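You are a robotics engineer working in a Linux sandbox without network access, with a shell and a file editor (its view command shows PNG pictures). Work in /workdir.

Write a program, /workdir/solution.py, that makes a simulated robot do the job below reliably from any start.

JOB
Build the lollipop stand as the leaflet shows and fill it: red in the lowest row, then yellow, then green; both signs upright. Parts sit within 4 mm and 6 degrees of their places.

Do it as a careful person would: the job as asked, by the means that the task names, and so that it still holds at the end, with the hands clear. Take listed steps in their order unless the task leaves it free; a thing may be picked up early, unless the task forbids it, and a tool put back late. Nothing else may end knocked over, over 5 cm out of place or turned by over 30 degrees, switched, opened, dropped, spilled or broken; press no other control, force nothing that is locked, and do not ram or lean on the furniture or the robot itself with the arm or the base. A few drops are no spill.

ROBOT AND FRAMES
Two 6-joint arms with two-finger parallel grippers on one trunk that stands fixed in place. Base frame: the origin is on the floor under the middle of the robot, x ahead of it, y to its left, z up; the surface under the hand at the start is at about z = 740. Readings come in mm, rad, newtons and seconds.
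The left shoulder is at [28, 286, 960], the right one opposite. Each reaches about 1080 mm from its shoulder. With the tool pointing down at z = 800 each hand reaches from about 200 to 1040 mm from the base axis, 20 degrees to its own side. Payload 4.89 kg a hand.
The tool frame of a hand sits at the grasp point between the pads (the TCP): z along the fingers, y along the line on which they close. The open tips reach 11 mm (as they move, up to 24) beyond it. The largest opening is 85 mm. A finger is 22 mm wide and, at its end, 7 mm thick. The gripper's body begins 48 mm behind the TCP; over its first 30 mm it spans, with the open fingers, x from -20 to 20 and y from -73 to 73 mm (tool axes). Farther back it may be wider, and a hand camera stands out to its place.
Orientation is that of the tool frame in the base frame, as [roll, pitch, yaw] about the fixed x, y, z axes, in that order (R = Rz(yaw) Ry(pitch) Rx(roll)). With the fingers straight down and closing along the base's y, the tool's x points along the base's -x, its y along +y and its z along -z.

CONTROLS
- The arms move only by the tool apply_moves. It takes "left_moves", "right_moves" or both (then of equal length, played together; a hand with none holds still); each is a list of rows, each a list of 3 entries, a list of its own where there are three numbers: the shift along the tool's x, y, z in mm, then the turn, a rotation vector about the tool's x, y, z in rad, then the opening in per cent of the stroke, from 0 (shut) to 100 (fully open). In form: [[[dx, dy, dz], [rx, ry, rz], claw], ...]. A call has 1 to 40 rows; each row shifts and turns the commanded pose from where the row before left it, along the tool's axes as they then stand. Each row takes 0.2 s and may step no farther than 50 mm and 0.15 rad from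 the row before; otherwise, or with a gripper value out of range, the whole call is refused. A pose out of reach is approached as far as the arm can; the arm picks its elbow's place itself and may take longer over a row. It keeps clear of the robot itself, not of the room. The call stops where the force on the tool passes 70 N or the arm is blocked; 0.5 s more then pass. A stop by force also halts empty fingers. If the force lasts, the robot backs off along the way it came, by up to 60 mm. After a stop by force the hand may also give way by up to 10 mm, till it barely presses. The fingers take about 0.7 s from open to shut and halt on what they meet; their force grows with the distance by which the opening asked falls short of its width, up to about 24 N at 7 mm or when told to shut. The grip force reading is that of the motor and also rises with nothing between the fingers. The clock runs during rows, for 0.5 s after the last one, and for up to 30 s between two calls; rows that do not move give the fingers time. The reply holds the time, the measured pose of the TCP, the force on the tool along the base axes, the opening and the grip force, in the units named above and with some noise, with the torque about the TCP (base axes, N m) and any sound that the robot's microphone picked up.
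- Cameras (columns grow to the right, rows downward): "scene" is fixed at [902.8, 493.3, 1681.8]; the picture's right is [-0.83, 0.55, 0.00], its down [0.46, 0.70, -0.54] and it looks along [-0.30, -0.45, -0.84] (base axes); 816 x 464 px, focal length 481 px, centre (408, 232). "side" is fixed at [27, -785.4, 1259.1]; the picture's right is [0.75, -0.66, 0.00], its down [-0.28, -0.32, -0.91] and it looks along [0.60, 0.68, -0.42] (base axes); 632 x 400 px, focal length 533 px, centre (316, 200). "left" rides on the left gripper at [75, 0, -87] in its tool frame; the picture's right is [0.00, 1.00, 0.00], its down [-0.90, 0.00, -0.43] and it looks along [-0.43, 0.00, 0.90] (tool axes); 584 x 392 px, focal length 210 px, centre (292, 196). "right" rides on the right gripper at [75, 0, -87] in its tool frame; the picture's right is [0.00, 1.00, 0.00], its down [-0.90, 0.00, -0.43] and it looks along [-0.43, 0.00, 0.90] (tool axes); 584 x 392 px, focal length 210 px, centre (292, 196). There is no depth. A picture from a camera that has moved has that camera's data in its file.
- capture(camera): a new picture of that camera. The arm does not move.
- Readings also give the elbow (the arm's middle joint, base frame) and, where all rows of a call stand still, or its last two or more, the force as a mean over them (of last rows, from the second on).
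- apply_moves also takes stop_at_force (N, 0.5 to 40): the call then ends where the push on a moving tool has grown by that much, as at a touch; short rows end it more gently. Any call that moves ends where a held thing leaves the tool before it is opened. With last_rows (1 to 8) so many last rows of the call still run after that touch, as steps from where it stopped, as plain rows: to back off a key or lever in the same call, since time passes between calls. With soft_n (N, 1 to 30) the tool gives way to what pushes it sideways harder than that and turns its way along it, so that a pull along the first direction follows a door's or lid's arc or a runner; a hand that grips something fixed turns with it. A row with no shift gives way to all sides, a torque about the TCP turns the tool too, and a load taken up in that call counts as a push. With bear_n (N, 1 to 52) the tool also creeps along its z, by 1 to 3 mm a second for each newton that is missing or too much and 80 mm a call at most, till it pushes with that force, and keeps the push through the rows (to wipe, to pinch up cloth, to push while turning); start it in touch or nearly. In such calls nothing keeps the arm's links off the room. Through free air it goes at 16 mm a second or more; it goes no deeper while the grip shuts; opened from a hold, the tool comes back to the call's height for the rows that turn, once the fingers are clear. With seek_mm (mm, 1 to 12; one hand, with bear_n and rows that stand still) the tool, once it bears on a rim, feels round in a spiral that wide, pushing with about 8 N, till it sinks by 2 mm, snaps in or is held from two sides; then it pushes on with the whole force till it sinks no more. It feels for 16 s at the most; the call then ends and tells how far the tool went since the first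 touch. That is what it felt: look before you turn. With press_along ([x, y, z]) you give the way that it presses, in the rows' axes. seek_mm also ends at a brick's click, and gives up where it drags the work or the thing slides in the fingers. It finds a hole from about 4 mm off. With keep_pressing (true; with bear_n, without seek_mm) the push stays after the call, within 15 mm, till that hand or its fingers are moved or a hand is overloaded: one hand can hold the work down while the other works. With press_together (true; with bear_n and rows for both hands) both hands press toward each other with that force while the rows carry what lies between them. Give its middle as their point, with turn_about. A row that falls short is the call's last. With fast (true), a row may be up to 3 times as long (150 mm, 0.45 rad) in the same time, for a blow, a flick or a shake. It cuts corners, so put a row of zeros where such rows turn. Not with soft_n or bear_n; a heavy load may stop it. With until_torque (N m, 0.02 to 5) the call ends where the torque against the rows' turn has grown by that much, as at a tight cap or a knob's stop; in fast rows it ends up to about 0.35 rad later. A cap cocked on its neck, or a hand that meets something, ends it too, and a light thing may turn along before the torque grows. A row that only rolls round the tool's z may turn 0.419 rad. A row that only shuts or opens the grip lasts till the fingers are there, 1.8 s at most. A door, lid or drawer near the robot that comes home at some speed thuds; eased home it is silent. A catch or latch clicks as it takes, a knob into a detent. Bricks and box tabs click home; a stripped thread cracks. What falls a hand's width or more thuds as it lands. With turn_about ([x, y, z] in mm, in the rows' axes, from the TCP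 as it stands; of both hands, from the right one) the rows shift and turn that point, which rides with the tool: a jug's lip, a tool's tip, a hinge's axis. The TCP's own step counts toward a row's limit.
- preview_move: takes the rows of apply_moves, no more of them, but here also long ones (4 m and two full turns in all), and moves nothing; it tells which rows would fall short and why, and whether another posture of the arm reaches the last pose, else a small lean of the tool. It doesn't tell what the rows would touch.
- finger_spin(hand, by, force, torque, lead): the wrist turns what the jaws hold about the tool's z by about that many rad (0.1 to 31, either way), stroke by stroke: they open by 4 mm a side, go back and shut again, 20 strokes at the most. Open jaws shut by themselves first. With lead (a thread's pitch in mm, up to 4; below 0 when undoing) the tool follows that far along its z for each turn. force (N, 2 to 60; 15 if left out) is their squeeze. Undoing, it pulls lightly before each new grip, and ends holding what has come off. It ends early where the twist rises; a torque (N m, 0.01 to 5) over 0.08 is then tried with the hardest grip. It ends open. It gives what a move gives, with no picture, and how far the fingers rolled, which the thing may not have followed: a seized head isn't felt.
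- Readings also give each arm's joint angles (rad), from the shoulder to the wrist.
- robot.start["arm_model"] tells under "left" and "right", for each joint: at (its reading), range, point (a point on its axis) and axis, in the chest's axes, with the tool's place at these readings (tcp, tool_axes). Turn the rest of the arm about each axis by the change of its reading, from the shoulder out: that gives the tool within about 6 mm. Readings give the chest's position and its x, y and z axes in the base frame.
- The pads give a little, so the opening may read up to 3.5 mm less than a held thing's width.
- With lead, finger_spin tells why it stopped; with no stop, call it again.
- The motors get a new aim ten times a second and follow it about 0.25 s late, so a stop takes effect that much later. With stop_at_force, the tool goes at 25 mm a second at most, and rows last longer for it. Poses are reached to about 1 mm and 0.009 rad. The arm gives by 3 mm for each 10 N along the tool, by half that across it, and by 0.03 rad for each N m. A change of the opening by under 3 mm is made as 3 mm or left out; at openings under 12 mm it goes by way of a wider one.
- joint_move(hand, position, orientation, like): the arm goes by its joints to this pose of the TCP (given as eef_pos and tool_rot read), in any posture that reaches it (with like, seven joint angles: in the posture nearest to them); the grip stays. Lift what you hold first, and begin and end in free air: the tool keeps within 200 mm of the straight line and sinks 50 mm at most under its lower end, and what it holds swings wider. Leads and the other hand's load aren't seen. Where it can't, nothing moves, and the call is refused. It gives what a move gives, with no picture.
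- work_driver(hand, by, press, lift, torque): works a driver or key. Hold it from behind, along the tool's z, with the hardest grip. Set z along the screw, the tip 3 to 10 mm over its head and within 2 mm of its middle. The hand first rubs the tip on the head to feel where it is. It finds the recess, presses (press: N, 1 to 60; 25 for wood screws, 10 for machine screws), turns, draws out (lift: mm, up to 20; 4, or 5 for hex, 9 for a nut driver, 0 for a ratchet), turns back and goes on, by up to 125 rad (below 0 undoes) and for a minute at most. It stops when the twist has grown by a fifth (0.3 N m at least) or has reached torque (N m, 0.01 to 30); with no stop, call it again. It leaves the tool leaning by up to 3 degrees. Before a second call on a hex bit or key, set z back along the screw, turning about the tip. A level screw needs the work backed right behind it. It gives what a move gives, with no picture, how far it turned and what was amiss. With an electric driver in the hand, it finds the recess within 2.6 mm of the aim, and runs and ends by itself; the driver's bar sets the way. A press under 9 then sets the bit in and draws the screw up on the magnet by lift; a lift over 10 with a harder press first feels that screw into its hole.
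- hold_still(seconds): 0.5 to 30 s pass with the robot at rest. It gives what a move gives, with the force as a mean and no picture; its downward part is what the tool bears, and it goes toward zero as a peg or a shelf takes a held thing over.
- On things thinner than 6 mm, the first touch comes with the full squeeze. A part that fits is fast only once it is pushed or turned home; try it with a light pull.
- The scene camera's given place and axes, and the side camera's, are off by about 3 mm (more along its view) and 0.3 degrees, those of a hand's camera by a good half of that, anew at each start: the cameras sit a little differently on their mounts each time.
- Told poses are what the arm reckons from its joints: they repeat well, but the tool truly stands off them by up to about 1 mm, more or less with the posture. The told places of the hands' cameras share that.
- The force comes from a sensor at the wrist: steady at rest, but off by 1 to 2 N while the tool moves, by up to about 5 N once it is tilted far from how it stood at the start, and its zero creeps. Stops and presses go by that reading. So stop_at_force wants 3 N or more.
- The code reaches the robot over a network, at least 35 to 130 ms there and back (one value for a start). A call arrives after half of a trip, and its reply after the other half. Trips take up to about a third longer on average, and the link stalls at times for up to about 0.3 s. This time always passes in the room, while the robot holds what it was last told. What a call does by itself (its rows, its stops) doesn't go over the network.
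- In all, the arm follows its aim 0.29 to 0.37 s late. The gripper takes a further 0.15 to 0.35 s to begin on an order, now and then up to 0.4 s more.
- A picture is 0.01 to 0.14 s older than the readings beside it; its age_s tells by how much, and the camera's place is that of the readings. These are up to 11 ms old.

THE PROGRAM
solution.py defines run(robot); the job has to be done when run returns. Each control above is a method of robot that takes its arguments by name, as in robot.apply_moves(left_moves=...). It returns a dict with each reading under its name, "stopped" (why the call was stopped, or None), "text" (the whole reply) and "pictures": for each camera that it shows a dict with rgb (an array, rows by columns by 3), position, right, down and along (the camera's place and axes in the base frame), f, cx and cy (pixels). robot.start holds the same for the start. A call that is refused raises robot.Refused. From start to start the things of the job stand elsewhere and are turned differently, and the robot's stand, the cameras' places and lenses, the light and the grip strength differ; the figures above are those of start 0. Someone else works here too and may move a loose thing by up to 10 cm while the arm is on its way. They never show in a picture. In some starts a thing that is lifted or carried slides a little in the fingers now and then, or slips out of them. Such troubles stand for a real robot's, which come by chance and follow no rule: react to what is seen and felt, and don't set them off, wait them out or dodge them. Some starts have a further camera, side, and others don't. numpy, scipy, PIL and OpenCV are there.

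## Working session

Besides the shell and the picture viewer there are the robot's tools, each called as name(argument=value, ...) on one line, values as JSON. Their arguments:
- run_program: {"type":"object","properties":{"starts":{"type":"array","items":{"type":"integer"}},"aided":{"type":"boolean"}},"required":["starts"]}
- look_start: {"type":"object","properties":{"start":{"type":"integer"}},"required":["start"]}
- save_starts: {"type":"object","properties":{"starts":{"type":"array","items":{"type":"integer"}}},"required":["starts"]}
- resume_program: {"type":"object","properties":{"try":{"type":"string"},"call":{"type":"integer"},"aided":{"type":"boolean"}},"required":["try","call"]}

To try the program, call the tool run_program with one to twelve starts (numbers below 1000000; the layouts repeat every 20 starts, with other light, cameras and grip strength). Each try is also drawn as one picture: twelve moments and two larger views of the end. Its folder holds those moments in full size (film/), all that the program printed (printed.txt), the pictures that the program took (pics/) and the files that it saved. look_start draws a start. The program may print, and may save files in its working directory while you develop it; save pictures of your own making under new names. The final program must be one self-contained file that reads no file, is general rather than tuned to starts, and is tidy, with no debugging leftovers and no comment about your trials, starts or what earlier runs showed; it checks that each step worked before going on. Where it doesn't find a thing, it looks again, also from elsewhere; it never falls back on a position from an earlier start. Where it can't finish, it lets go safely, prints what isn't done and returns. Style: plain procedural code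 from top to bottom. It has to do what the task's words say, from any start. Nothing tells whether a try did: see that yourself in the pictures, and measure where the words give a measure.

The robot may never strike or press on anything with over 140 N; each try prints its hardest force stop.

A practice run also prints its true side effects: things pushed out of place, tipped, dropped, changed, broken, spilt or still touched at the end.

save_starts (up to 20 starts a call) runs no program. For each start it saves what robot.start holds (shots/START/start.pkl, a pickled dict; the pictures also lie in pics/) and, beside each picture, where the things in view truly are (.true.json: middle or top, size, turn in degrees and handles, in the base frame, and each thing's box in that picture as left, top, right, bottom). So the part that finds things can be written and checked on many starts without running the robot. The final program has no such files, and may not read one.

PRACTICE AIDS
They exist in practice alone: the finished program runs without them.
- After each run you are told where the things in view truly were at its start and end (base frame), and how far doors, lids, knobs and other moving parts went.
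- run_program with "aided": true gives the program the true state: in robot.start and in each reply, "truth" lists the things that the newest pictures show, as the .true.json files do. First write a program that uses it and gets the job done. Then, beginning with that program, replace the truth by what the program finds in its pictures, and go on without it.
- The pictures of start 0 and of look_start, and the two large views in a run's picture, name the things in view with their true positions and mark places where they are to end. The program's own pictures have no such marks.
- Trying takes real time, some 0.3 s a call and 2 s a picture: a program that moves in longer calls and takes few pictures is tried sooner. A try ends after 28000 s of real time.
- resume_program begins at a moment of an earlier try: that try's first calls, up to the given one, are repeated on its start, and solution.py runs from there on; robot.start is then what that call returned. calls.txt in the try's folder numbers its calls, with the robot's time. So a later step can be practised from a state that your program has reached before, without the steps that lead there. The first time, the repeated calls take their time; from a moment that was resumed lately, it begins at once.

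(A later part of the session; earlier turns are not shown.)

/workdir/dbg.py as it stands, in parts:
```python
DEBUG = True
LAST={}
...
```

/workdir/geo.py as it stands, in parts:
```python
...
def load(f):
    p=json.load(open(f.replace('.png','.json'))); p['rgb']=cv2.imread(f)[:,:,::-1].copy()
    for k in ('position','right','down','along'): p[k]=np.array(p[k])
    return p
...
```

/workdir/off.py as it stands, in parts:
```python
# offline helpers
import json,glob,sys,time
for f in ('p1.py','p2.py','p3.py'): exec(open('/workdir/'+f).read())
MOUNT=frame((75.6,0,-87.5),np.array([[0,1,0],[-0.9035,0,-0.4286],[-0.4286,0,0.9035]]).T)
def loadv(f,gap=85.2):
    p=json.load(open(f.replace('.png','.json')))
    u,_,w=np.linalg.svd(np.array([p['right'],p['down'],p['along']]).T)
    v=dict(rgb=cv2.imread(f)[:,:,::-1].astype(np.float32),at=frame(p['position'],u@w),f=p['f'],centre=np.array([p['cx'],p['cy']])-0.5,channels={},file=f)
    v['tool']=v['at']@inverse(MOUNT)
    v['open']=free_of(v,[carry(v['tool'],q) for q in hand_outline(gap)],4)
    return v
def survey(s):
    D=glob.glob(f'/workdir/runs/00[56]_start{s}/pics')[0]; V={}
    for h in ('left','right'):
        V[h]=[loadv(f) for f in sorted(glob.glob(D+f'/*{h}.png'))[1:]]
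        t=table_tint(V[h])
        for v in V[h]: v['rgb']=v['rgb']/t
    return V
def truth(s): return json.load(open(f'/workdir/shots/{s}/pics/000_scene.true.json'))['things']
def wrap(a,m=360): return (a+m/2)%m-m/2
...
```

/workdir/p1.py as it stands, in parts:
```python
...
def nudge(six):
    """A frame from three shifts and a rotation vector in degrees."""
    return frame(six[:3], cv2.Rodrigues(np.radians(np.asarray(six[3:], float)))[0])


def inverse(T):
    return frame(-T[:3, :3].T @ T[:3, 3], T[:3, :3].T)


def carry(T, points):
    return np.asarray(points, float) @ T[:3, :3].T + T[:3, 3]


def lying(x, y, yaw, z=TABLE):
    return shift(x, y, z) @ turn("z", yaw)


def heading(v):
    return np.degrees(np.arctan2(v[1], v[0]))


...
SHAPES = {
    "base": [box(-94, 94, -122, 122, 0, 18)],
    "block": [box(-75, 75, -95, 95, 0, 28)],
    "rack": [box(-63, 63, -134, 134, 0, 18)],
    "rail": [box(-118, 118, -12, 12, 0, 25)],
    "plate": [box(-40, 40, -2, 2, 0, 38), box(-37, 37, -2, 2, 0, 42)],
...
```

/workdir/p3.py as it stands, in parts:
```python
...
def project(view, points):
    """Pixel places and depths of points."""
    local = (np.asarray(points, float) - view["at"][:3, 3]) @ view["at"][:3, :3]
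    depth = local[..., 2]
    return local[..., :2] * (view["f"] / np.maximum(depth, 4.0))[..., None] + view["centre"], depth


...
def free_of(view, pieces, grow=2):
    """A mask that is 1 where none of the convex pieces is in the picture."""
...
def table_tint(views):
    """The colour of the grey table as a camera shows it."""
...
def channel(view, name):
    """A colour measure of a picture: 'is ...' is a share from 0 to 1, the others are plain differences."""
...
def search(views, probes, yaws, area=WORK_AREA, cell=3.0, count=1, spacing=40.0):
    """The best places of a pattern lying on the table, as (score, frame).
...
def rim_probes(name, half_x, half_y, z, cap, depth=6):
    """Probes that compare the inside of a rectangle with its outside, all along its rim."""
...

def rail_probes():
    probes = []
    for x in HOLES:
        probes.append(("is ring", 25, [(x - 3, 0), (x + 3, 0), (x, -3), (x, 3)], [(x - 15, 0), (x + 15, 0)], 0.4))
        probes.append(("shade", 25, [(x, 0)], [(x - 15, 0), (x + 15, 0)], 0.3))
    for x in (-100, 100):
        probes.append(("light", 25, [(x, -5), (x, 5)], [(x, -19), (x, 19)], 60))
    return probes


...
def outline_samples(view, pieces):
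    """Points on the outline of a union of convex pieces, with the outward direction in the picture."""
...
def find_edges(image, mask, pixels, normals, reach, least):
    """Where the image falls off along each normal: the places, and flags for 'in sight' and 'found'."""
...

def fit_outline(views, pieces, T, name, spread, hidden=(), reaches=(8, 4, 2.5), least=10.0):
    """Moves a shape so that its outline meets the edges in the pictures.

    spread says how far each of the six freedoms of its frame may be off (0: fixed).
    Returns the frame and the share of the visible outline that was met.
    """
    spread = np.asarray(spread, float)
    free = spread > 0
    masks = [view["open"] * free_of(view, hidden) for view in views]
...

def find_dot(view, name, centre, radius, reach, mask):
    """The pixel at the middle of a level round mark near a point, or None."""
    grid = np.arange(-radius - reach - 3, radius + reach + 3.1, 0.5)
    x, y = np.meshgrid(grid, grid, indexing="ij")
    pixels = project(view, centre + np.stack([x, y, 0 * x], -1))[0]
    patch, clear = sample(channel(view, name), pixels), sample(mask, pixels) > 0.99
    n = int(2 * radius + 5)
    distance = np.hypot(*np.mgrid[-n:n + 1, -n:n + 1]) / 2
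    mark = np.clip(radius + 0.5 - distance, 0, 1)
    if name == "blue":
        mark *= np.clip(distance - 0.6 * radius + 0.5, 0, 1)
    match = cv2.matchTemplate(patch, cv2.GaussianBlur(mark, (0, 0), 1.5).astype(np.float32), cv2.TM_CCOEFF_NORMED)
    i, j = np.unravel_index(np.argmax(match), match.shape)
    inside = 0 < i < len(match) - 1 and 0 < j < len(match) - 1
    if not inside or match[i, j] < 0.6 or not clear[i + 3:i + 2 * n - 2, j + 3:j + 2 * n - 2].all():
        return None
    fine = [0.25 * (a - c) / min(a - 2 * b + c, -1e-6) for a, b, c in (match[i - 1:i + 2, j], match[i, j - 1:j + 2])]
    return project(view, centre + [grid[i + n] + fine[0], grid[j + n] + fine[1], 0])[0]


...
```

run_program(starts=[5,6,7,8,9,10,11,12], aided=true)

```text
start 5: the program ran to its end; ended at 281 s after 169 calls; force stops 0; side effects: none; picture: runs/013_start5/film.png
truly, at the start (base frame, mm): stand base middle [600.0, -15.0, 749.0], turned -90.0 degrees; stepped cheek middle [751.0, 349.0, 826.0], turned -100.0 degrees; stepped cheek middle [706.0, 357.0, 826.0], turned -100.0 degrees; price plate middle [685.0, 234.0, 767.0], turned -100.0 degrees; pink sign middle [788.0, 302.0, 793.0], turned -100.0 degrees; white rail middle [388.0, 129.0, 752.0], turned 65.0 degrees; strawberry lollipop middle [417.0, -46.0, 748.0], turned 89.0 degrees; strawberry lollipop middle [763.0, -248.0, 748.0], turned 78.0 degrees; strawberry lollipop middle [748.0, -285.0, 748.0], turned 26.0 degrees; strawberry lollipop middle [488.0, -196.0, 748.0], turned 6.0 degrees; white rail middle [534.0, 244.0, 752.0], turned -88.0 degrees; lemon lollipop middle [397.0, -125.0, 748.0], turned 76.0 degrees; lemon lollipop middle [757.0, -49.0, 748.0], turned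 26.0 degrees; lemon lollipop middle [775.0, -164.0, 748.0], turned 7.0 degrees; lemon lollipop middle [395.0, -198.0, 748.0], turned -54.0 degrees; white rail middle [599.0, 268.0, 752.0], turned -90.0 degrees
truly, at the end (base frame, mm): stand base middle [599.0, -15.0, 749.0], turned -90.0 degrees; stepped cheek middle [608.0, 88.0, 826.0], turned 0.0 degrees; stepped cheek middle [706.0, 357.0, 826.0], turned -100.0 degrees; price plate middle [518.0, -16.0, 767.0], turned -90.0 degrees; pink sign middle [671.0, -18.0, 863.0], turned -90.0 degrees; white rail middle [557.0, -15.0, 778.0], turned 90.0 degrees; strawberry lollipop middle [417.0, -46.0, 748.0], turned 89.0 degrees; strawberry lollipop middle [763.0, -248.0, 748.0], turned 78.0 degrees; strawberry lollipop middle [748.0, -285.0, 748.0], turned 26.0 degrees; strawberry lollipop middle [488.0, -196.0, 748.0], turned 6.0 degrees; white rail middle [599.0, -14.0, 791.0], turned 90.0 degrees; lemon lollipop middle [397.0, -125.0, 748.0], turned 76.0 degrees; lemon lollipop middle [757.0, -49.0, 748.0], turned 26.0 degrees; lemon lollipop middle [775.0, -164.0, 748.0], turned 7.0 degrees; lemon lollipop middle [395.0, -198.0, 748.0], turned -54.0 degrees; white rail middle [598.0, 268.0, 752.0], turned -90.0 degrees
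| cheek 1 54,0,0 !! hit on approach at [703.1 335.9 822.6] | cheek 1 54,0,0 !! hit on approach at [703.7 336.  822.4] | cheek 1 54,0,0 !! hit on approach at [702.5 336.2 822.3] | cheek 2 70,0,0 z9 seek[2 1 0] | plate z12 seek[0 1 0] | rail 0 !! hit on approach at [388.3 128.9 787.3] | rail 0 moved | rail 0 z-1 | rail 1 C[ 1 -1 -4]t0 z-1 | rail 2 !! no route at [598.8 267.1 791.6] | rail 2 !! no route at [598.4 268.3 791.7] | rail 2 !! no route at [598.1 268.3 791.5] | sign z-1

start 6: the program crashed; ended at 251 s after 142 calls; force stops 0; side effects: none; picture: runs/013_start6/film.png
truly, at the start (base frame, mm): stand base middle [650.0, -115.0, 749.0], turned -90.0 degrees; stepped cheek middle [875.0, 226.0, 826.0], turned -117.0 degrees; stepped cheek middle [834.0, 247.0, 826.0], turned -117.0 degrees; price plate middle [777.0, 136.0, 767.0], turned -117.0 degrees; pink sign middle [896.0, 170.0, 793.0], turned -117.0 degrees; white rail middle [408.0, 222.0, 752.0], turned -56.0 degrees; strawberry lollipop middle [764.0, -299.0, 748.0], turned 13.0 degrees; strawberry lollipop middle [443.0, -264.0, 748.0], turned -41.0 degrees; strawberry lollipop middle [789.0, -439.0, 748.0], turned 116.0 degrees; strawberry lollipop middle [685.0, -609.0, 748.0], turned -103.0 degrees; white rail middle [526.0, 148.0, 752.0], turned -85.0 degrees; lemon lollipop middle [434.0, -386.0, 748.0], turned 45.0 degrees; lemon lollipop middle [805.0, -13.0, 748.0], turned 85.0 degrees; lemon lollipop middle [630.0, -273.0, 748.0], turned 83.0 degrees; lemon lollipop middle [461.0, -170.0, 748.0], turned -137.0 degrees; white rail middle [665.0, 172.0, 752.0], turned -102.0 degrees
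truly, at the end (base frame, mm): stand base middle [649.0, -114.0, 749.0], turned -90.0 degrees; stepped cheek middle [658.0, -20.0, 826.0], turned 0.0 degrees; stepped cheek middle [835.0, 247.0, 826.0], turned -117.0 degrees; price plate middle [568.0, -114.0, 767.0], turned -90.0 degrees; pink sign middle [721.0, -132.0, 862.0], turned -90.0 degrees; white rail middle [607.0, -117.0, 778.0], turned 90.0 degrees; strawberry lollipop middle [764.0, -299.0, 748.0], turned 13.0 degrees; strawberry lollipop middle [443.0, -264.0, 748.0], turned -41.0 degrees; strawberry lollipop middle [789.0, -439.0, 748.0], turned 116.0 degrees; strawberry lollipop middle [685.0, -609.0, 748.0], turned -103.0 degrees; white rail middle [649.0, -118.0, 790.0], turned 90.0 degrees; lemon lollipop middle [434.0, -386.0, 748.0], turned 45.0 degrees; lemon lollipop middle [805.0, -13.0, 748.0], turned 85.0 degrees; lemon lollipop middle [630.0, -273.0, 748.0], turned 83.0 degrees; lemon lollipop middle [461.0, -170.0, 748.0], turned -137.0 degrees; white rail middle [691.0, -118.0, 803.0], turned 90.0 degrees
Traceback (most recent call last):
  File "solution.py", line 702, in run
    go(s,shift(400,600,1100)@turn('z',180)@DOWN)
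    ~~^^^^^^^^^^^^^^^^^^^^^^^^^^^^^^^^^^^^^^^^^^
  File "solution.py", line 629, in go
    if r: raise Setback(r)
          ^^^^^^^^^^^^^^^^
<run_path>.Setback: fell short

start 7: the program ran to its end; ended at 272 s after 160 calls; force stops 0; side effects: none; picture: runs/013_start7/film.png
truly, at the start (base frame, mm): stand base middle [483.0, -86.0, 749.0], turned 155.0 degrees; stepped cheek middle [814.0, 255.0, 826.0], turned -98.0 degrees; stepped cheek middle [768.0, 262.0, 826.0], turned -98.0 degrees; price plate middle [750.0, 138.0, 767.0], turned -98.0 degrees; pink sign middle [851.0, 210.0, 793.0], turned -98.0 degrees; white rail middle [428.0, 194.0, 752.0], turned 109.0 degrees; strawberry lollipop middle [737.0, -86.0, 748.0], turned 155.0 degrees; strawberry lollipop middle [557.0, -492.0, 748.0], turned 154.0 degrees; strawberry lollipop middle [631.0, -541.0, 748.0], turned 78.0 degrees; strawberry lollipop middle [652.0, -489.0, 748.0], turned 101.0 degrees; white rail middle [569.0, 239.0, 752.0], turned -84.0 degrees; lemon lollipop middle [758.0, -313.0, 748.0], turned 155.0 degrees; lemon lollipop middle [799.0, -99.0, 748.0], turned -86.0 degrees; lemon lollipop middle [559.0, -355.0, 748.0], turned 173.0 degrees; lemon lollipop middle [429.0, -367.0, 748.0], turned -139.0 degrees; white rail middle [678.0, 271.0, 752.0], turned -87.0 degrees
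truly, at the end (base frame, mm): stand base middle [482.0, -85.0, 749.0], turned 155.0 degrees; stepped cheek middle [563.0, -133.0, 826.0], turned -115.0 degrees; stepped cheek middle [767.0, 263.0, 826.0], turned -98.0 degrees; price plate middle [516.0, -12.0, 767.0], turned 155.0 degrees; pink sign middle [436.0, -142.0, 862.0], turned 155.0 degrees; white rail middle [498.0, -45.0, 778.0], turned 155.0 degrees; strawberry lollipop middle [737.0, -86.0, 748.0], turned 155.0 degrees; strawberry lollipop middle [557.0, -492.0, 748.0], turned 154.0 degrees; strawberry lollipop middle [631.0, -541.0, 748.0], turned 78.0 degrees; strawberry lollipop middle [652.0, -489.0, 748.0], turned 101.0 degrees; white rail middle [479.0, -82.0, 790.0], turned -25.0 degrees; lemon lollipop middle [758.0, -313.0, 748.0], turned 155.0 degrees; lemon lollipop middle [799.0, -99.0, 748.0], turned -86.0 degrees; lemon lollipop middle [559.0, -355.0, 748.0], turned 173.0 degrees; lemon lollipop middle [429.0, -367.0, 748.0], turned -139.0 degrees; white rail middle [679.0, 271.0, 752.0], turned -87.0 degrees
| cheek 1 54,0,0 !! hit on approach at [765.2 240.8 822.6] | cheek 1 54,0,0 !! hit on approach at [765.  240.6 822.7] | cheek 1 54,0,0 !! hit on approach at [764.4 240.8 822.8] | cheek 2 70,0,0 z10 seek[2 0 0] | plate L[  0   0 -24]t0 C[ -1   0 -24]t0 z9 seek[ 0 -1  0] | rail 0 z-1 | rail 1 z-1 | rail 2 L[  0   0 -26]t0 !! no route at [678.6 271.3 791.7] | rail 2 !! no route at [677.8 271.7 791.3] | rail 2 !! no route at [678.4 271.4 792. ] | sign z-0

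start 8: the program ran to its end; ended at 223 s after 151 calls; force stops 0; side effects: none; picture: runs/013_start8/film.png
truly, at the start (base frame, mm): stand base middle [632.0, -41.0, 749.0], turned -88.0 degrees; stepped cheek middle [873.0, 251.0, 826.0], turned -112.0 degrees; stepped cheek middle [831.0, 268.0, 826.0], turned -112.0 degrees; price plate middle [784.0, 153.0, 767.0], turned -112.0 degrees; pink sign middle [899.0, 198.0, 793.0], turned -112.0 degrees; white rail middle [481.0, 302.0, 752.0], turned -87.0 degrees; strawberry lollipop middle [409.0, -154.0, 748.0], turned -41.0 degrees; strawberry lollipop middle [722.0, -195.0, 748.0], turned 99.0 degrees; strawberry lollipop middle [426.0, -270.0, 748.0], turned 40.0 degrees; strawberry lollipop middle [727.0, -491.0, 748.0], turned 164.0 degrees; white rail middle [491.0, 19.0, 752.0], turned 84.0 degrees; lemon lollipop middle [493.0, -461.0, 748.0], turned -1.0 degrees; lemon lollipop middle [533.0, -299.0, 768.0], turned 81.0 degrees; lemon lollipop middle [657.0, -506.0, 748.0], turned 34.0 degrees; lemon lollipop middle [703.0, -246.0, 752.0], turned -93.0 degrees; white rail middle [667.0, 294.0, 752.0], turned 64.0 degrees
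truly, at the end (base frame, mm): stand base middle [632.0, -41.0, 749.0], turned -88.0 degrees; stepped cheek middle [847.0, 261.0, 828.0], turned -112.0 degrees; stepped cheek middle [823.0, 272.0, 826.0], turned -112.0 degrees; price plate middle [551.0, -44.0, 767.0], turned -88.0 degrees; pink sign middle [702.0, -40.0, 805.0], turned -88.0 degrees; white rail middle [589.0, -42.0, 770.0], turned 92.0 degrees; strawberry lollipop middle [409.0, -154.0, 748.0], turned -41.0 degrees; strawberry lollipop middle [722.0, -195.0, 748.0], turned 99.0 degrees; strawberry lollipop middle [426.0, -270.0, 748.0], turned 40.0 degrees; strawberry lollipop middle [727.0, -491.0, 748.0], turned 164.0 degrees; white rail middle [632.0, -40.0, 770.0], turned 92.0 degrees; lemon lollipop middle [493.0, -461.0, 748.0], turned -1.0 degrees; lemon lollipop middle [533.0, -299.0, 768.0], turned 81.0 degrees; lemon lollipop middle [657.0, -506.0, 748.0], turned 34.0 degrees; lemon lollipop middle [703.0, -246.0, 752.0], turned -93.0 degrees; white rail middle [674.0, -39.0, 770.0], turned 92.0 degrees
| cheek 1 54,0,0 !! hit on approach at [822.7 249.5 822.2] | cheek 1 54,0,0 !! hit on approach at [823.3 248.6 822.2] | cheek 1 54,0,0 !! hit on approach at [822.6 249.6 822.2] | cheek 2 70,0,0 !! stopped in row 5 (left hand): the held thing left the tool;  at [ 864.9  231.9 1027.5] | cheek 2 70,0,0 moved | cheek 2 noplan | plate z11 seek[2 0 0] | rail 0 z-2 | rail 1 z-3 | rail 2 L[  1  -1 -24]t0 !! stopped in row 1 (left hand): the held thing left the tool;  at [666.6 293.2 793.8] | rail 2 z-3 | sign z-4

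start 9: the program ran to its end; ended at 234 s after 157 calls; force stops 0; side effects: none; picture: runs/013_start9/film.png
truly, at the start (base frame, mm): stand base middle [600.0, 85.0, 749.0], turned -90.0 degrees; stepped cheek middle [683.0, 433.0, 826.0], turned -106.0 degrees; stepped cheek middle [638.0, 446.0, 826.0], turned -106.0 degrees; price plate middle [604.0, 325.0, 767.0], turned -106.0 degrees; pink sign middle [714.0, 383.0, 793.0], turned -106.0 degrees; white rail middle [523.0, 404.0, 752.0], turned 85.0 degrees; strawberry lollipop middle [427.0, -57.0, 748.0], turned -122.0 degrees; strawberry lollipop middle [730.0, -199.0, 748.0], turned 86.0 degrees; strawberry lollipop middle [769.0, -343.0, 748.0], turned 179.0 degrees; strawberry lollipop middle [348.0, -183.0, 748.0], turned -91.0 degrees; white rail middle [336.0, 278.0, 752.0], turned 136.0 degrees; lemon lollipop middle [381.0, -94.0, 748.0], turned 149.0 degrees; lemon lollipop middle [409.0, 84.0, 748.0], turned -145.0 degrees; lemon lollipop middle [524.0, -87.0, 748.0], turned 116.0 degrees; lemon lollipop middle [747.0, 167.0, 748.0], turned -57.0 degrees; white rail middle [862.0, 360.0, 752.0], turned 90.0 degrees
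truly, at the end (base frame, mm): stand base middle [600.0, 85.0, 749.0], turned -90.0 degrees; stepped cheek middle [609.0, 179.0, 826.0], turned 0.0 degrees; stepped cheek middle [639.0, 447.0, 826.0], turned -106.0 degrees; price plate middle [519.0, 85.0, 767.0], turned -90.0 degrees; pink sign middle [671.0, 67.0, 862.0], turned -90.0 degrees; white rail middle [557.0, 82.0, 778.0], turned 90.0 degrees; strawberry lollipop middle [427.0, -57.0, 748.0], turned -122.0 degrees; strawberry lollipop middle [730.0, -199.0, 748.0], turned 86.0 degrees; strawberry lollipop middle [769.0, -343.0, 748.0], turned 179.0 degrees; strawberry lollipop middle [348.0, -183.0, 748.0], turned -91.0 degrees; white rail middle [599.0, 81.0, 790.0], turned 90.0 degrees; lemon lollipop middle [381.0, -94.0, 748.0], turned 149.0 degrees; lemon lollipop middle [409.0, 84.0, 748.0], turned -145.0 degrees; lemon lollipop middle [524.0, -87.0, 748.0], turned 116.0 degrees; lemon lollipop middle [747.0, 167.0, 748.0], turned -57.0 degrees; white rail middle [862.0, 360.0, 752.0], turned 90.0 degrees
| cheek 1 54,0,0 !! hit on approach at [633.7 426.2 822.3] | cheek 1 54,0,0 !! hit on approach at [633.  426.6 822.5] | cheek 1 54,0,0 !! hit on approach at [633.3 425.9 822.7] | cheek 2 70,0,0 z0 | plate z-0 | rail 0 z-1 | rail 1 z-2 | rail 2 !! no route at [861.5 360.  791.7] | rail 2 !! no route at [862.4 360.2 791.3] | rail 2 !! no route at [862.2 360.1 791.9] | sign z-1

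start 10: the program ran to its end; ended at 211 s after 125 calls; force stops 0; side effects: none; picture: runs/013_start10/film.png
truly, at the start (base frame, mm): stand base middle [406.0, -45.0, 749.0], turned 103.0 degrees; stepped cheek middle [757.0, 238.0, 826.0], turned -90.0 degrees; stepped cheek middle [711.0, 239.0, 826.0], turned -90.0 degrees; price plate middle [710.0, 114.0, 767.0], turned -90.0 degrees; pink sign middle [800.0, 198.0, 793.0], turned -90.0 degrees; white rail middle [418.0, 240.0, 752.0], turned -99.0 degrees; strawberry lollipop middle [687.0, -4.0, 748.0], turned -44.0 degrees; strawberry lollipop middle [723.0, -92.0, 748.0], turned -97.0 degrees; strawberry lollipop middle [391.0, -256.0, 748.0], turned -130.0 degrees; strawberry lollipop middle [778.0, -333.0, 748.0], turned -28.0 degrees; white rail middle [554.0, 272.0, 752.0], turned -99.0 degrees; lemon lollipop middle [704.0, -442.0, 748.0], turned -47.0 degrees; lemon lollipop middle [667.0, -179.0, 748.0], turned 127.0 degrees; lemon lollipop middle [770.0, -281.0, 748.0], turned -12.0 degrees; lemon lollipop middle [428.0, -347.0, 748.0], turned 98.0 degrees; white rail middle [643.0, 174.0, 752.0], turned -88.0 degrees
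truly, at the end (base frame, mm): stand base middle [406.0, -45.0, 749.0], turned 103.0 degrees; stepped cheek middle [418.0, -139.0, 826.0], turned -167.0 degrees; stepped cheek middle [710.0, 239.0, 826.0], turned -90.0 degrees; price plate middle [485.0, -27.0, 767.0], turned 103.0 degrees; pink sign middle [333.0, -43.0, 862.0], turned 103.0 degrees; white rail middle [447.0, -33.0, 778.0], turned -77.0 degrees; strawberry lollipop middle [687.0, -4.0, 748.0], turned -44.0 degrees; strawberry lollipop middle [723.0, -92.0, 748.0], turned -97.0 degrees; strawberry lollipop middle [391.0, -256.0, 748.0], turned -130.0 degrees; strawberry lollipop middle [778.0, -333.0, 748.0], turned -28.0 degrees; white rail middle [406.0, -40.0, 790.0], turned -77.0 degrees; lemon lollipop middle [704.0, -442.0, 748.0], turned -47.0 degrees; lemon lollipop middle [667.0, -179.0, 748.0], turned 127.0 degrees; lemon lollipop middle [770.0, -281.0, 748.0], turned -12.0 degrees; lemon lollipop middle [428.0, -347.0, 748.0], turned 98.0 degrees; white rail middle [643.0, 174.0, 752.0], turned -88.0 degrees
| cheek 1 54,0,0 !! hit on approach at [711.2 217.2 823.4] | cheek 1 54,0,0 !! hit on approach at [711.8 216.4 823.1] | cheek 1 54,0,0 !! hit on approach at [711.2 216.7 823.1] | cheek 2 70,0,0 C[ 0  0 -6]t0 z-0 | plate z10 seek[-1  1  0] | rail 0 z-2 | rail 1 z-1 | rail 2 noplan | sign z-1

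start 11: the program ran to its end; ended at 200 s after 124 calls; force stops 0; side effects: none; picture: runs/013_start11/film.png
truly, at the start (base frame, mm): stand base middle [659.0, 58.0, 749.0], turned -92.0 degrees; stepped cheek middle [771.0, 406.0, 826.0], turned -92.0 degrees; stepped cheek middle [725.0, 407.0, 826.0], turned -92.0 degrees; price plate middle [721.0, 282.0, 767.0], turned -92.0 degrees; pink sign middle [814.0, 364.0, 793.0], turned -92.0 degrees; white rail middle [562.0, 319.0, 752.0], turned -89.0 degrees; strawberry lollipop middle [570.0, -298.0, 748.0], turned -26.0 degrees; strawberry lollipop middle [469.0, -105.0, 748.0], turned -146.0 degrees; strawberry lollipop middle [839.0, 37.0, 748.0], turned -159.0 degrees; strawberry lollipop middle [504.0, -370.0, 748.0], turned -159.0 degrees; white rail middle [630.0, 358.0, 752.0], turned -89.0 degrees; lemon lollipop middle [814.0, -253.0, 748.0], turned -161.0 degrees; lemon lollipop middle [810.0, -174.0, 748.0], turned -102.0 degrees; lemon lollipop middle [858.0, -403.0, 748.0], turned 179.0 degrees; lemon lollipop middle [426.0, -222.0, 748.0], turned -35.0 degrees; white rail middle [430.0, 165.0, 752.0], turned 77.0 degrees
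truly, at the end (base frame, mm): stand base middle [659.0, 58.0, 749.0], turned -92.0 degrees; stepped cheek middle [671.0, 152.0, 826.0], turned -2.0 degrees; stepped cheek middle [725.0, 408.0, 826.0], turned -92.0 degrees; price plate middle [721.0, 282.0, 767.0], turned -92.0 degrees; pink sign middle [730.0, 38.0, 862.0], turned -92.0 degrees; white rail middle [616.0, 57.0, 778.0], turned 88.0 degrees; strawberry lollipop middle [570.0, -298.0, 748.0], turned -26.0 degrees; strawberry lollipop middle [469.0, -105.0, 748.0], turned -146.0 degrees; strawberry lollipop middle [839.0, 37.0, 748.0], turned -159.0 degrees; strawberry lollipop middle [504.0, -370.0, 748.0], turned -159.0 degrees; white rail middle [658.0, 54.0, 790.0], turned 88.0 degrees; lemon lollipop middle [814.0, -253.0, 748.0], turned -161.0 degrees; lemon lollipop middle [810.0, -174.0, 748.0], turned -102.0 degrees; lemon lollipop middle [858.0, -403.0, 748.0], turned 179.0 degrees; lemon lollipop middle [426.0, -222.0, 748.0], turned -35.0 degrees; white rail middle [700.0, 52.0, 803.0], turned 88.0 degrees
| cheek 1 54,0,0 !! hit on approach at [724.8 386.1 822.9] | cheek 1 54,0,0 !! hit on approach at [724.8 386.  822.9] | cheek 1 54,0,0 !! hit on approach at [725.1 386.1 822.5] | cheek 2 70,0,0 z0 | plate noplan | rail 0 z-1 | rail 1 z-1 | rail 2 z-2 | sign z-1

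start 12: the program ran to its end; ended at 230 s after 126 calls; force stops 0; side effects: none; picture: runs/013_start12/film.png
truly, at the start (base frame, mm): stand base middle [671.0, -80.0, 749.0], turned -179.0 degrees; stepped cheek middle [808.0, 235.0, 826.0], turned -88.0 degrees; stepped cheek middle [762.0, 233.0, 826.0], turned -88.0 degrees; price plate middle [767.0, 108.0, 767.0], turned -88.0 degrees; pink sign middle [854.0, 196.0, 793.0], turned -88.0 degrees; white rail middle [468.0, 130.0, 752.0], turned -80.0 degrees; strawberry lollipop middle [387.0, -154.0, 748.0], turned 178.0 degrees; strawberry lollipop middle [461.0, -38.0, 748.0], turned 98.0 degrees; strawberry lollipop middle [772.0, -344.0, 748.0], turned 170.0 degrees; strawberry lollipop middle [736.0, -350.0, 748.0], turned -176.0 degrees; white rail middle [544.0, 157.0, 752.0], turned -84.0 degrees; lemon lollipop middle [448.0, -346.0, 748.0], turned -78.0 degrees; lemon lollipop middle [705.0, -263.0, 748.0], turned -179.0 degrees; lemon lollipop middle [580.0, -577.0, 748.0], turned -159.0 degrees; lemon lollipop middle [753.0, -481.0, 748.0], turned -15.0 degrees; white rail middle [693.0, 168.0, 752.0], turned -87.0 degrees
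truly, at the end (base frame, mm): stand base middle [671.0, -80.0, 749.0], turned -179.0 degrees; stepped cheek middle [765.0, -88.0, 826.0], turned -89.0 degrees; stepped cheek middle [762.0, 234.0, 826.0], turned -88.0 degrees; price plate middle [669.0, 1.0, 767.0], turned -179.0 degrees; pink sign middle [654.0, -151.0, 862.0], turned -179.0 degrees; white rail middle [667.0, -38.0, 778.0], turned 1.0 degrees; strawberry lollipop middle [387.0, -154.0, 748.0], turned 178.0 degrees; strawberry lollipop middle [461.0, -38.0, 748.0], turned 98.0 degrees; strawberry lollipop middle [772.0, -344.0, 748.0], turned 170.0 degrees; strawberry lollipop middle [736.0, -350.0, 748.0], turned -176.0 degrees; white rail middle [667.0, -78.0, 790.0], turned 1.0 degrees; lemon lollipop middle [448.0, -346.0, 748.0], turned -78.0 degrees; lemon lollipop middle [705.0, -263.0, 748.0], turned -179.0 degrees; lemon lollipop middle [580.0, -577.0, 748.0], turned -159.0 degrees; lemon lollipop middle [753.0, -481.0, 748.0], turned -15.0 degrees; white rail middle [693.0, 168.0, 752.0], turned -87.0 degrees
| cheek 1 54,0,0 !! hit on approach at [763.3 211.9 822.3] | cheek 1 54,0,0 !! hit on approach at [763.9 211.9 822.3] | cheek 1 54,0,0 !! hit on approach at [763.7 211.8 822.3] | cheek 2 70,0,0 L[  1   0 -22]t0 C[  0   0 -22]t0 z9 seek[1 2 0] | plate z1 | rail 0 z-1 | rail 1 z-1 | rail 2 noplan | sign z-1
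```

```bash
cd /workdir
python - <<'EOF'
s=open('/workdir/p3.py').read()
i=s.index("def fit_outline"); j=s.index("def find_dot")
s=s[:i]+'''def fit_outline(views, pieces, T, name, spread, hidden=(), reaches=(8, 4, 2.5), least=10.0, camera=np.zeros(6)):
    """Moves a shape so that its outline meets the edges in the pictures.

    spread and camera say how far each of the six freedoms of the shape and of the camera may be off.
    Returns the shape's frame, the share of its visible outline that was met, and the camera's correction.
    """
    spread = np.concatenate([spread, camera])
    free = np.flatnonzero(spread)
    masks = [view["open"] * free_of(view, hidden) for view in views]

    def state(x):
        twelve = np.zeros(12)
        twelve[free] = x[:-1] * spread[free]
        correction = nudge(twelve[6:])
        return T @ nudge(twelve[:6]), [dict(view, at=view["at"] @ correction) for view in views], correction

    def misses(x):
        now, seen_by, _ = state(x)
        across = [((project(seen_by[k], carry(now, p))[0] - e) * n).sum(1) for k, p, n, e in matches]
        return np.concatenate([np.concatenate(across) + 0.15 * x[-1], x])

    x = np.zeros(len(free) + 1)
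    for reach in reaches:
        (now, seen_by, _), matches, total = state(x), [], 0
        for k, view in enumerate(seen_by):
            points, normals = outline_samples(view, [carry(now, piece) for piece in pieces])
            if len(points):
                edges, in_sight, found = find_edges(channel(view, name), masks[k], project(view, points)[0], normals, reach, least)
                matches.append((k, carry(inverse(now), points[found]), normals[found], edges[found]))
                total += in_sight.sum()
        if sum(len(match[1]) for match in matches) < 8:
            return T, 0.0, np.eye(4)
        x = least_squares(misses, x, loss="cauchy", f_scale=reach / 5, max_nfev=20).x
    if DEBUG: LAST["fit"] = misses(x)[:-len(x)], x
    return state(x)[0], float((np.abs(misses(x)[:-len(x)]) < 1.0).sum() / total), state(x)[2]


'''+s[j:]
s=s.replace('''def rail_probes():''','''def base_probes():
    probes = rim_probes("shade", 94, 122, 18, 0.4)
    for x, y in itertools.product((-45, 0, 45), (-1, 1)):
        probes.append(("shade", 18, [(x, 100 * y)], [(x, 88 * y), (x, 112 * y)], 0.3))
    return probes


def rail_probes():''')
open('/workdir/p3.py','w').write(s)
s=open('/workdir/off.py').read()
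s=s.replace("import json,glob,sys,time","import json,glob,sys,time\nDEBUG=True; LAST={}")
s+='''
np.set_printoptions(precision=1,suppress=True,linewidth=200)
def six(T): return np.concatenate([T[:3,3],Rotation.from_matrix(T[:3,:3]).as_rotvec(degrees=True)])
def loadrun(D):
    m=json.load(open(D+'/meta.json')); F=[f for f in sorted(glob.glob(D+'/pics/*.png')) if not f.split('/')[-1].startswith('000')]
    assert len(F)==len(m),(len(F),len(m))
    V=[]
    for f,x in zip(F,m):
        v=loadv(f,x['gap']); v.update({k:(np.array(a) if k in('T','G','pose') else a) for k,a in x.items()}); V.append(v)
    for h in('left','right'):
        t=table_tint([v for v in V if v['side']==h and v['tag']=='cal'])
        for v in V:
            if v['side']==h: v['rgb']=v['rgb']/t
    return V
'''
open('/workdir/off.py','w').write(s)
EOF
cat > t2.py <<'EOF'
from off import *
FLAT=[20,20,0,0,0,5]
for s in range(20):
    V=survey(s); A=V['left']+V['right']; tr=truth(s); t0=time.time()
    (sc,B),(sc2,_)=search(A,base_probes(),range(0,180,3),count=2,spacing=15)
    t=tr[0]; print(f"{s} base {sc:.2f}/{sc2:.2f} {np.round(B[:2,3]-t['centre'][:2],1)} {wrap(heading(B[:,0])-90-t['yaw'],180):.1f}",end=' | ')
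print()
for D in sorted(glob.glob('runs/01[13]_*')):
    V=loadrun(D); b=[t for t in V[0]['truth'] if t['name']=='stand base'][0]; B0=lying(*b['centre'][:2],b['yaw']+90)
    o=D[5:]
    for h in('left','right'):
        C=[v for v in V if v['side']==h and v['tag']=='cal']
        B,q,M=fit_outline(C,SHAPES['base'],B0,'dark',FLAT,camera=[1.2,1.2,2,.15,.15,.15])
        o+=f" | {h[0]} q{q:.2f} rms{np.median(np.abs(LAST['fit'][0])):.2f} b{LAST['fit'][1][-1]*.15:.2f} B{six(inverse(B0)@B)[[0,1,5]]} M{six(M)[:3]}{np.round(six(M)[3:]*10)}"
    print(o)
print(six(inverse(V[0]['pose'])@V[0]['at']@inverse(MOUNT)))
EOF
python t2.py
```

```text
0 base 0.80/0.61 [ 2. -3.] 2.0 | 1 base 0.86/0.58 [1. 0.] 0.0 | 2 base 0.82/0.68 [-1. -3.] 0.0 | 3 base 0.79/0.77 [1. 8.] -1.0 | 4 base 0.84/0.62 [-5.  3.] 0.0 | 5 base 0.77/0.53 [1. 2.] 0.0 | 6 base 0.92/0.61 [-1.  0.] 0.0 | 7 base 0.83/0.82 [-2. -8.] 1.0 | 8 base 0.84/0.59 [-4.  1.] -2.0 | 9 base 0.81/0.61 [ 1. -2.] 0.0 | 10 base 0.78/0.56 [ 6. -1.] -1.0 | 11 base 0.85/0.60 [ 2. -2.] -1.0 | 12 base 0.90/0.85 [-1. -8.] 2.0 | 13 base 0.86/0.65 [-3.  2.] 0.0 | 14 base 0.75/0.52 [1. 2.] 0.0 | 15 base 0.87/0.61 [0. 2.] -1.0 | 16 base 0.91/0.61 [ 1. -3.] -1.0 | 17 base 0.88/0.80 [-1. -9.] 1.0 | 18 base 0.73/0.53 [ 1. -5.] 0.0 | 19 base 0.91/0.78 [ 0. -6.] 2.0 | 
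011_start0 | l q0.85 rms0.07 b0.01 B[-1.5  0.3  0.2] M[ 2.3 -0.2  0.3][ 2. -0. -0.] | r q0.74 rms0.09 b0.01 B[-1.6 -0.7  0.2] M[ 1.2 -0.  -0.6][0. 0. 0.]
011_start1 | l q0.86 rms0.09 b0.02 B[1.3 1.  0.3] M[-0.7 -0.5 -0.1][ 2. -0. -0.] | r q0.82 rms0.08 b-0.01 B[ 0.4 -0.3 -0.2] M[-2.8  0.4 -1.3][-1. -0. -0.]
011_start14 | l q0.89 rms0.08 b0.01 B[-0.7  0.9  0.1] M[-1.1  1.2  0.9][-1. -0. -0.] | r q0.85 rms0.07 b-0.01 B[-1.3  0.2 -0.1] M[-0.1 -0.  -1.6][-1.  1.  0.]
011_start2 | l q0.91 rms0.08 b0.02 B[-1.1 -1.  -0.1] M[ 0.1  0.6 -0.7][-2.  0.  0.] | r q0.77 rms0.08 b0.06 B[-0.3 -1.5 -0.3] M[-0.1 -0.2 -1.9][ 3. -0. -0.]
011_start3 | l q0.90 rms0.08 b0.02 B[ 0.8  0.1 -0.4] M[-0.1  0.6  0.4][ 0. -1. -0.] | r q0.87 rms0.08 b-0.01 B[ 0.   1.1 -0.2] M[ 0.4  1.2 -1.6][-0.  0.  0.]
011_start5 | l q0.86 rms0.07 b0.00 B[-0.8  0.2 -0.1] M[-0.3  0.2 -0. ][-0. -0. -0.] | r q0.86 rms0.07 b-0.01 B[-0.5  0.7 -0.1] M[-1.6  0.4 -3.9][1. 1. 0.]
011_start6 | l q0.85 rms0.08 b-0.00 B[-0.1 -0.4 -0. ] M[1.6 0.9 2.4][-0. -0. -0.] | r q0.86 rms0.07 b-0.02 B[ 1.   0.3 -0.2] M[-1.   1.  -0.4][-0.  0.  0.]
011_start7 | l q0.88 rms0.08 b-0.03 B[-0.3  0.4  0.2] M[-2.2 -0.8  3.6][-1.  0.  0.] | r q0.90 rms0.08 b-0.03 B[-0.6  0.   0.3] M[ 0.9  0.7 -1.3][-0. -0. -0.]
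013_start10 | l q0.79 rms0.09 b-0.05 B[-1.1  1.1  0.1] M[3.  0.1 2.2][ 0. -1. -0.] | r q0.85 rms0.08 b-0.04 B[-0.9  0.5  0.2] M[-0.   0.5 -2.6][ 1. -1. -0.]
013_start11 | l q0.88 rms0.07 b-0.01 B[ 0.6 -0.4  0.2] M[ 1.9 -1.3 -0.2][0. 1. 0.] | r q0.74 rms0.08 b-0.02 B[0.4 0.3 0. ] M[-2.   0.2 -4.5][-0. -0. -0.]
013_start12 | l q0.83 rms0.09 b0.00 B[ 0.   0.3 -0. ] M[-1.6  0.6 -0.6][ 0. -0. -0.] | r q0.79 rms0.08 b0.26 B[-0.6  0.5 -0.2] M[-0.1 -0.1 -0.6][-0.  0.  0.]
013_start5 | l q0.88 rms0.07 b0.01 B[-0.8  0.3 -0.1] M[-0.4  0.1 -0.1][-1.  0.  0.] | r q0.85 rms0.08 b-0.01 B[-0.5  0.7 -0. ] M[-1.8  0.6 -3.8][1. 1. 0.]
013_start6 | l q0.85 rms0.09 b0.01 B[-0.1 -0.2 -0. ] M[1.4 1.  2.2][-0.  0.  0.] | r q0.92 rms0.08 b0.01 B[ 1.   0.3 -0.1] M[-1.   1.3 -0.4][0. 0. 0.]
013_start7 | l q0.86 rms0.08 b-0.06 B[-0.2  0.3  0.2] M[-2.4 -0.7  3.8][-0.  0.  0.] | r q0.87 rms0.09 b-0.02 B[-0.7  0.2  0.3] M[ 0.4  0.7 -1.2][-0.  0.  0.]
013_start8 | l q0.85 rms0.10 b0.02 B[-0.1  0.4 -0.4] M[-0.4 -0.3  0. ][ 1. -0. -0.] | r q0.76 rms0.13 b0.05 B[ 0.  -0.3 -0.2] M[-2.4  0.2  3.8][-1.  2.  0.]
013_start9 | l q0.79 rms0.09 b-0.01 B[-0.2 -0.6  0. ] M[2.7 1.7 0.4][-0. -1. -0.] | r q0.89 rms0.09 b-0.00 B[ 0.3 -0.2  0.1] M[ 1.8 -0.2 -0.5][-0.  0. -0.]
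[-1.   0.5  0.  -0.1 -0.1 -0. ]
```

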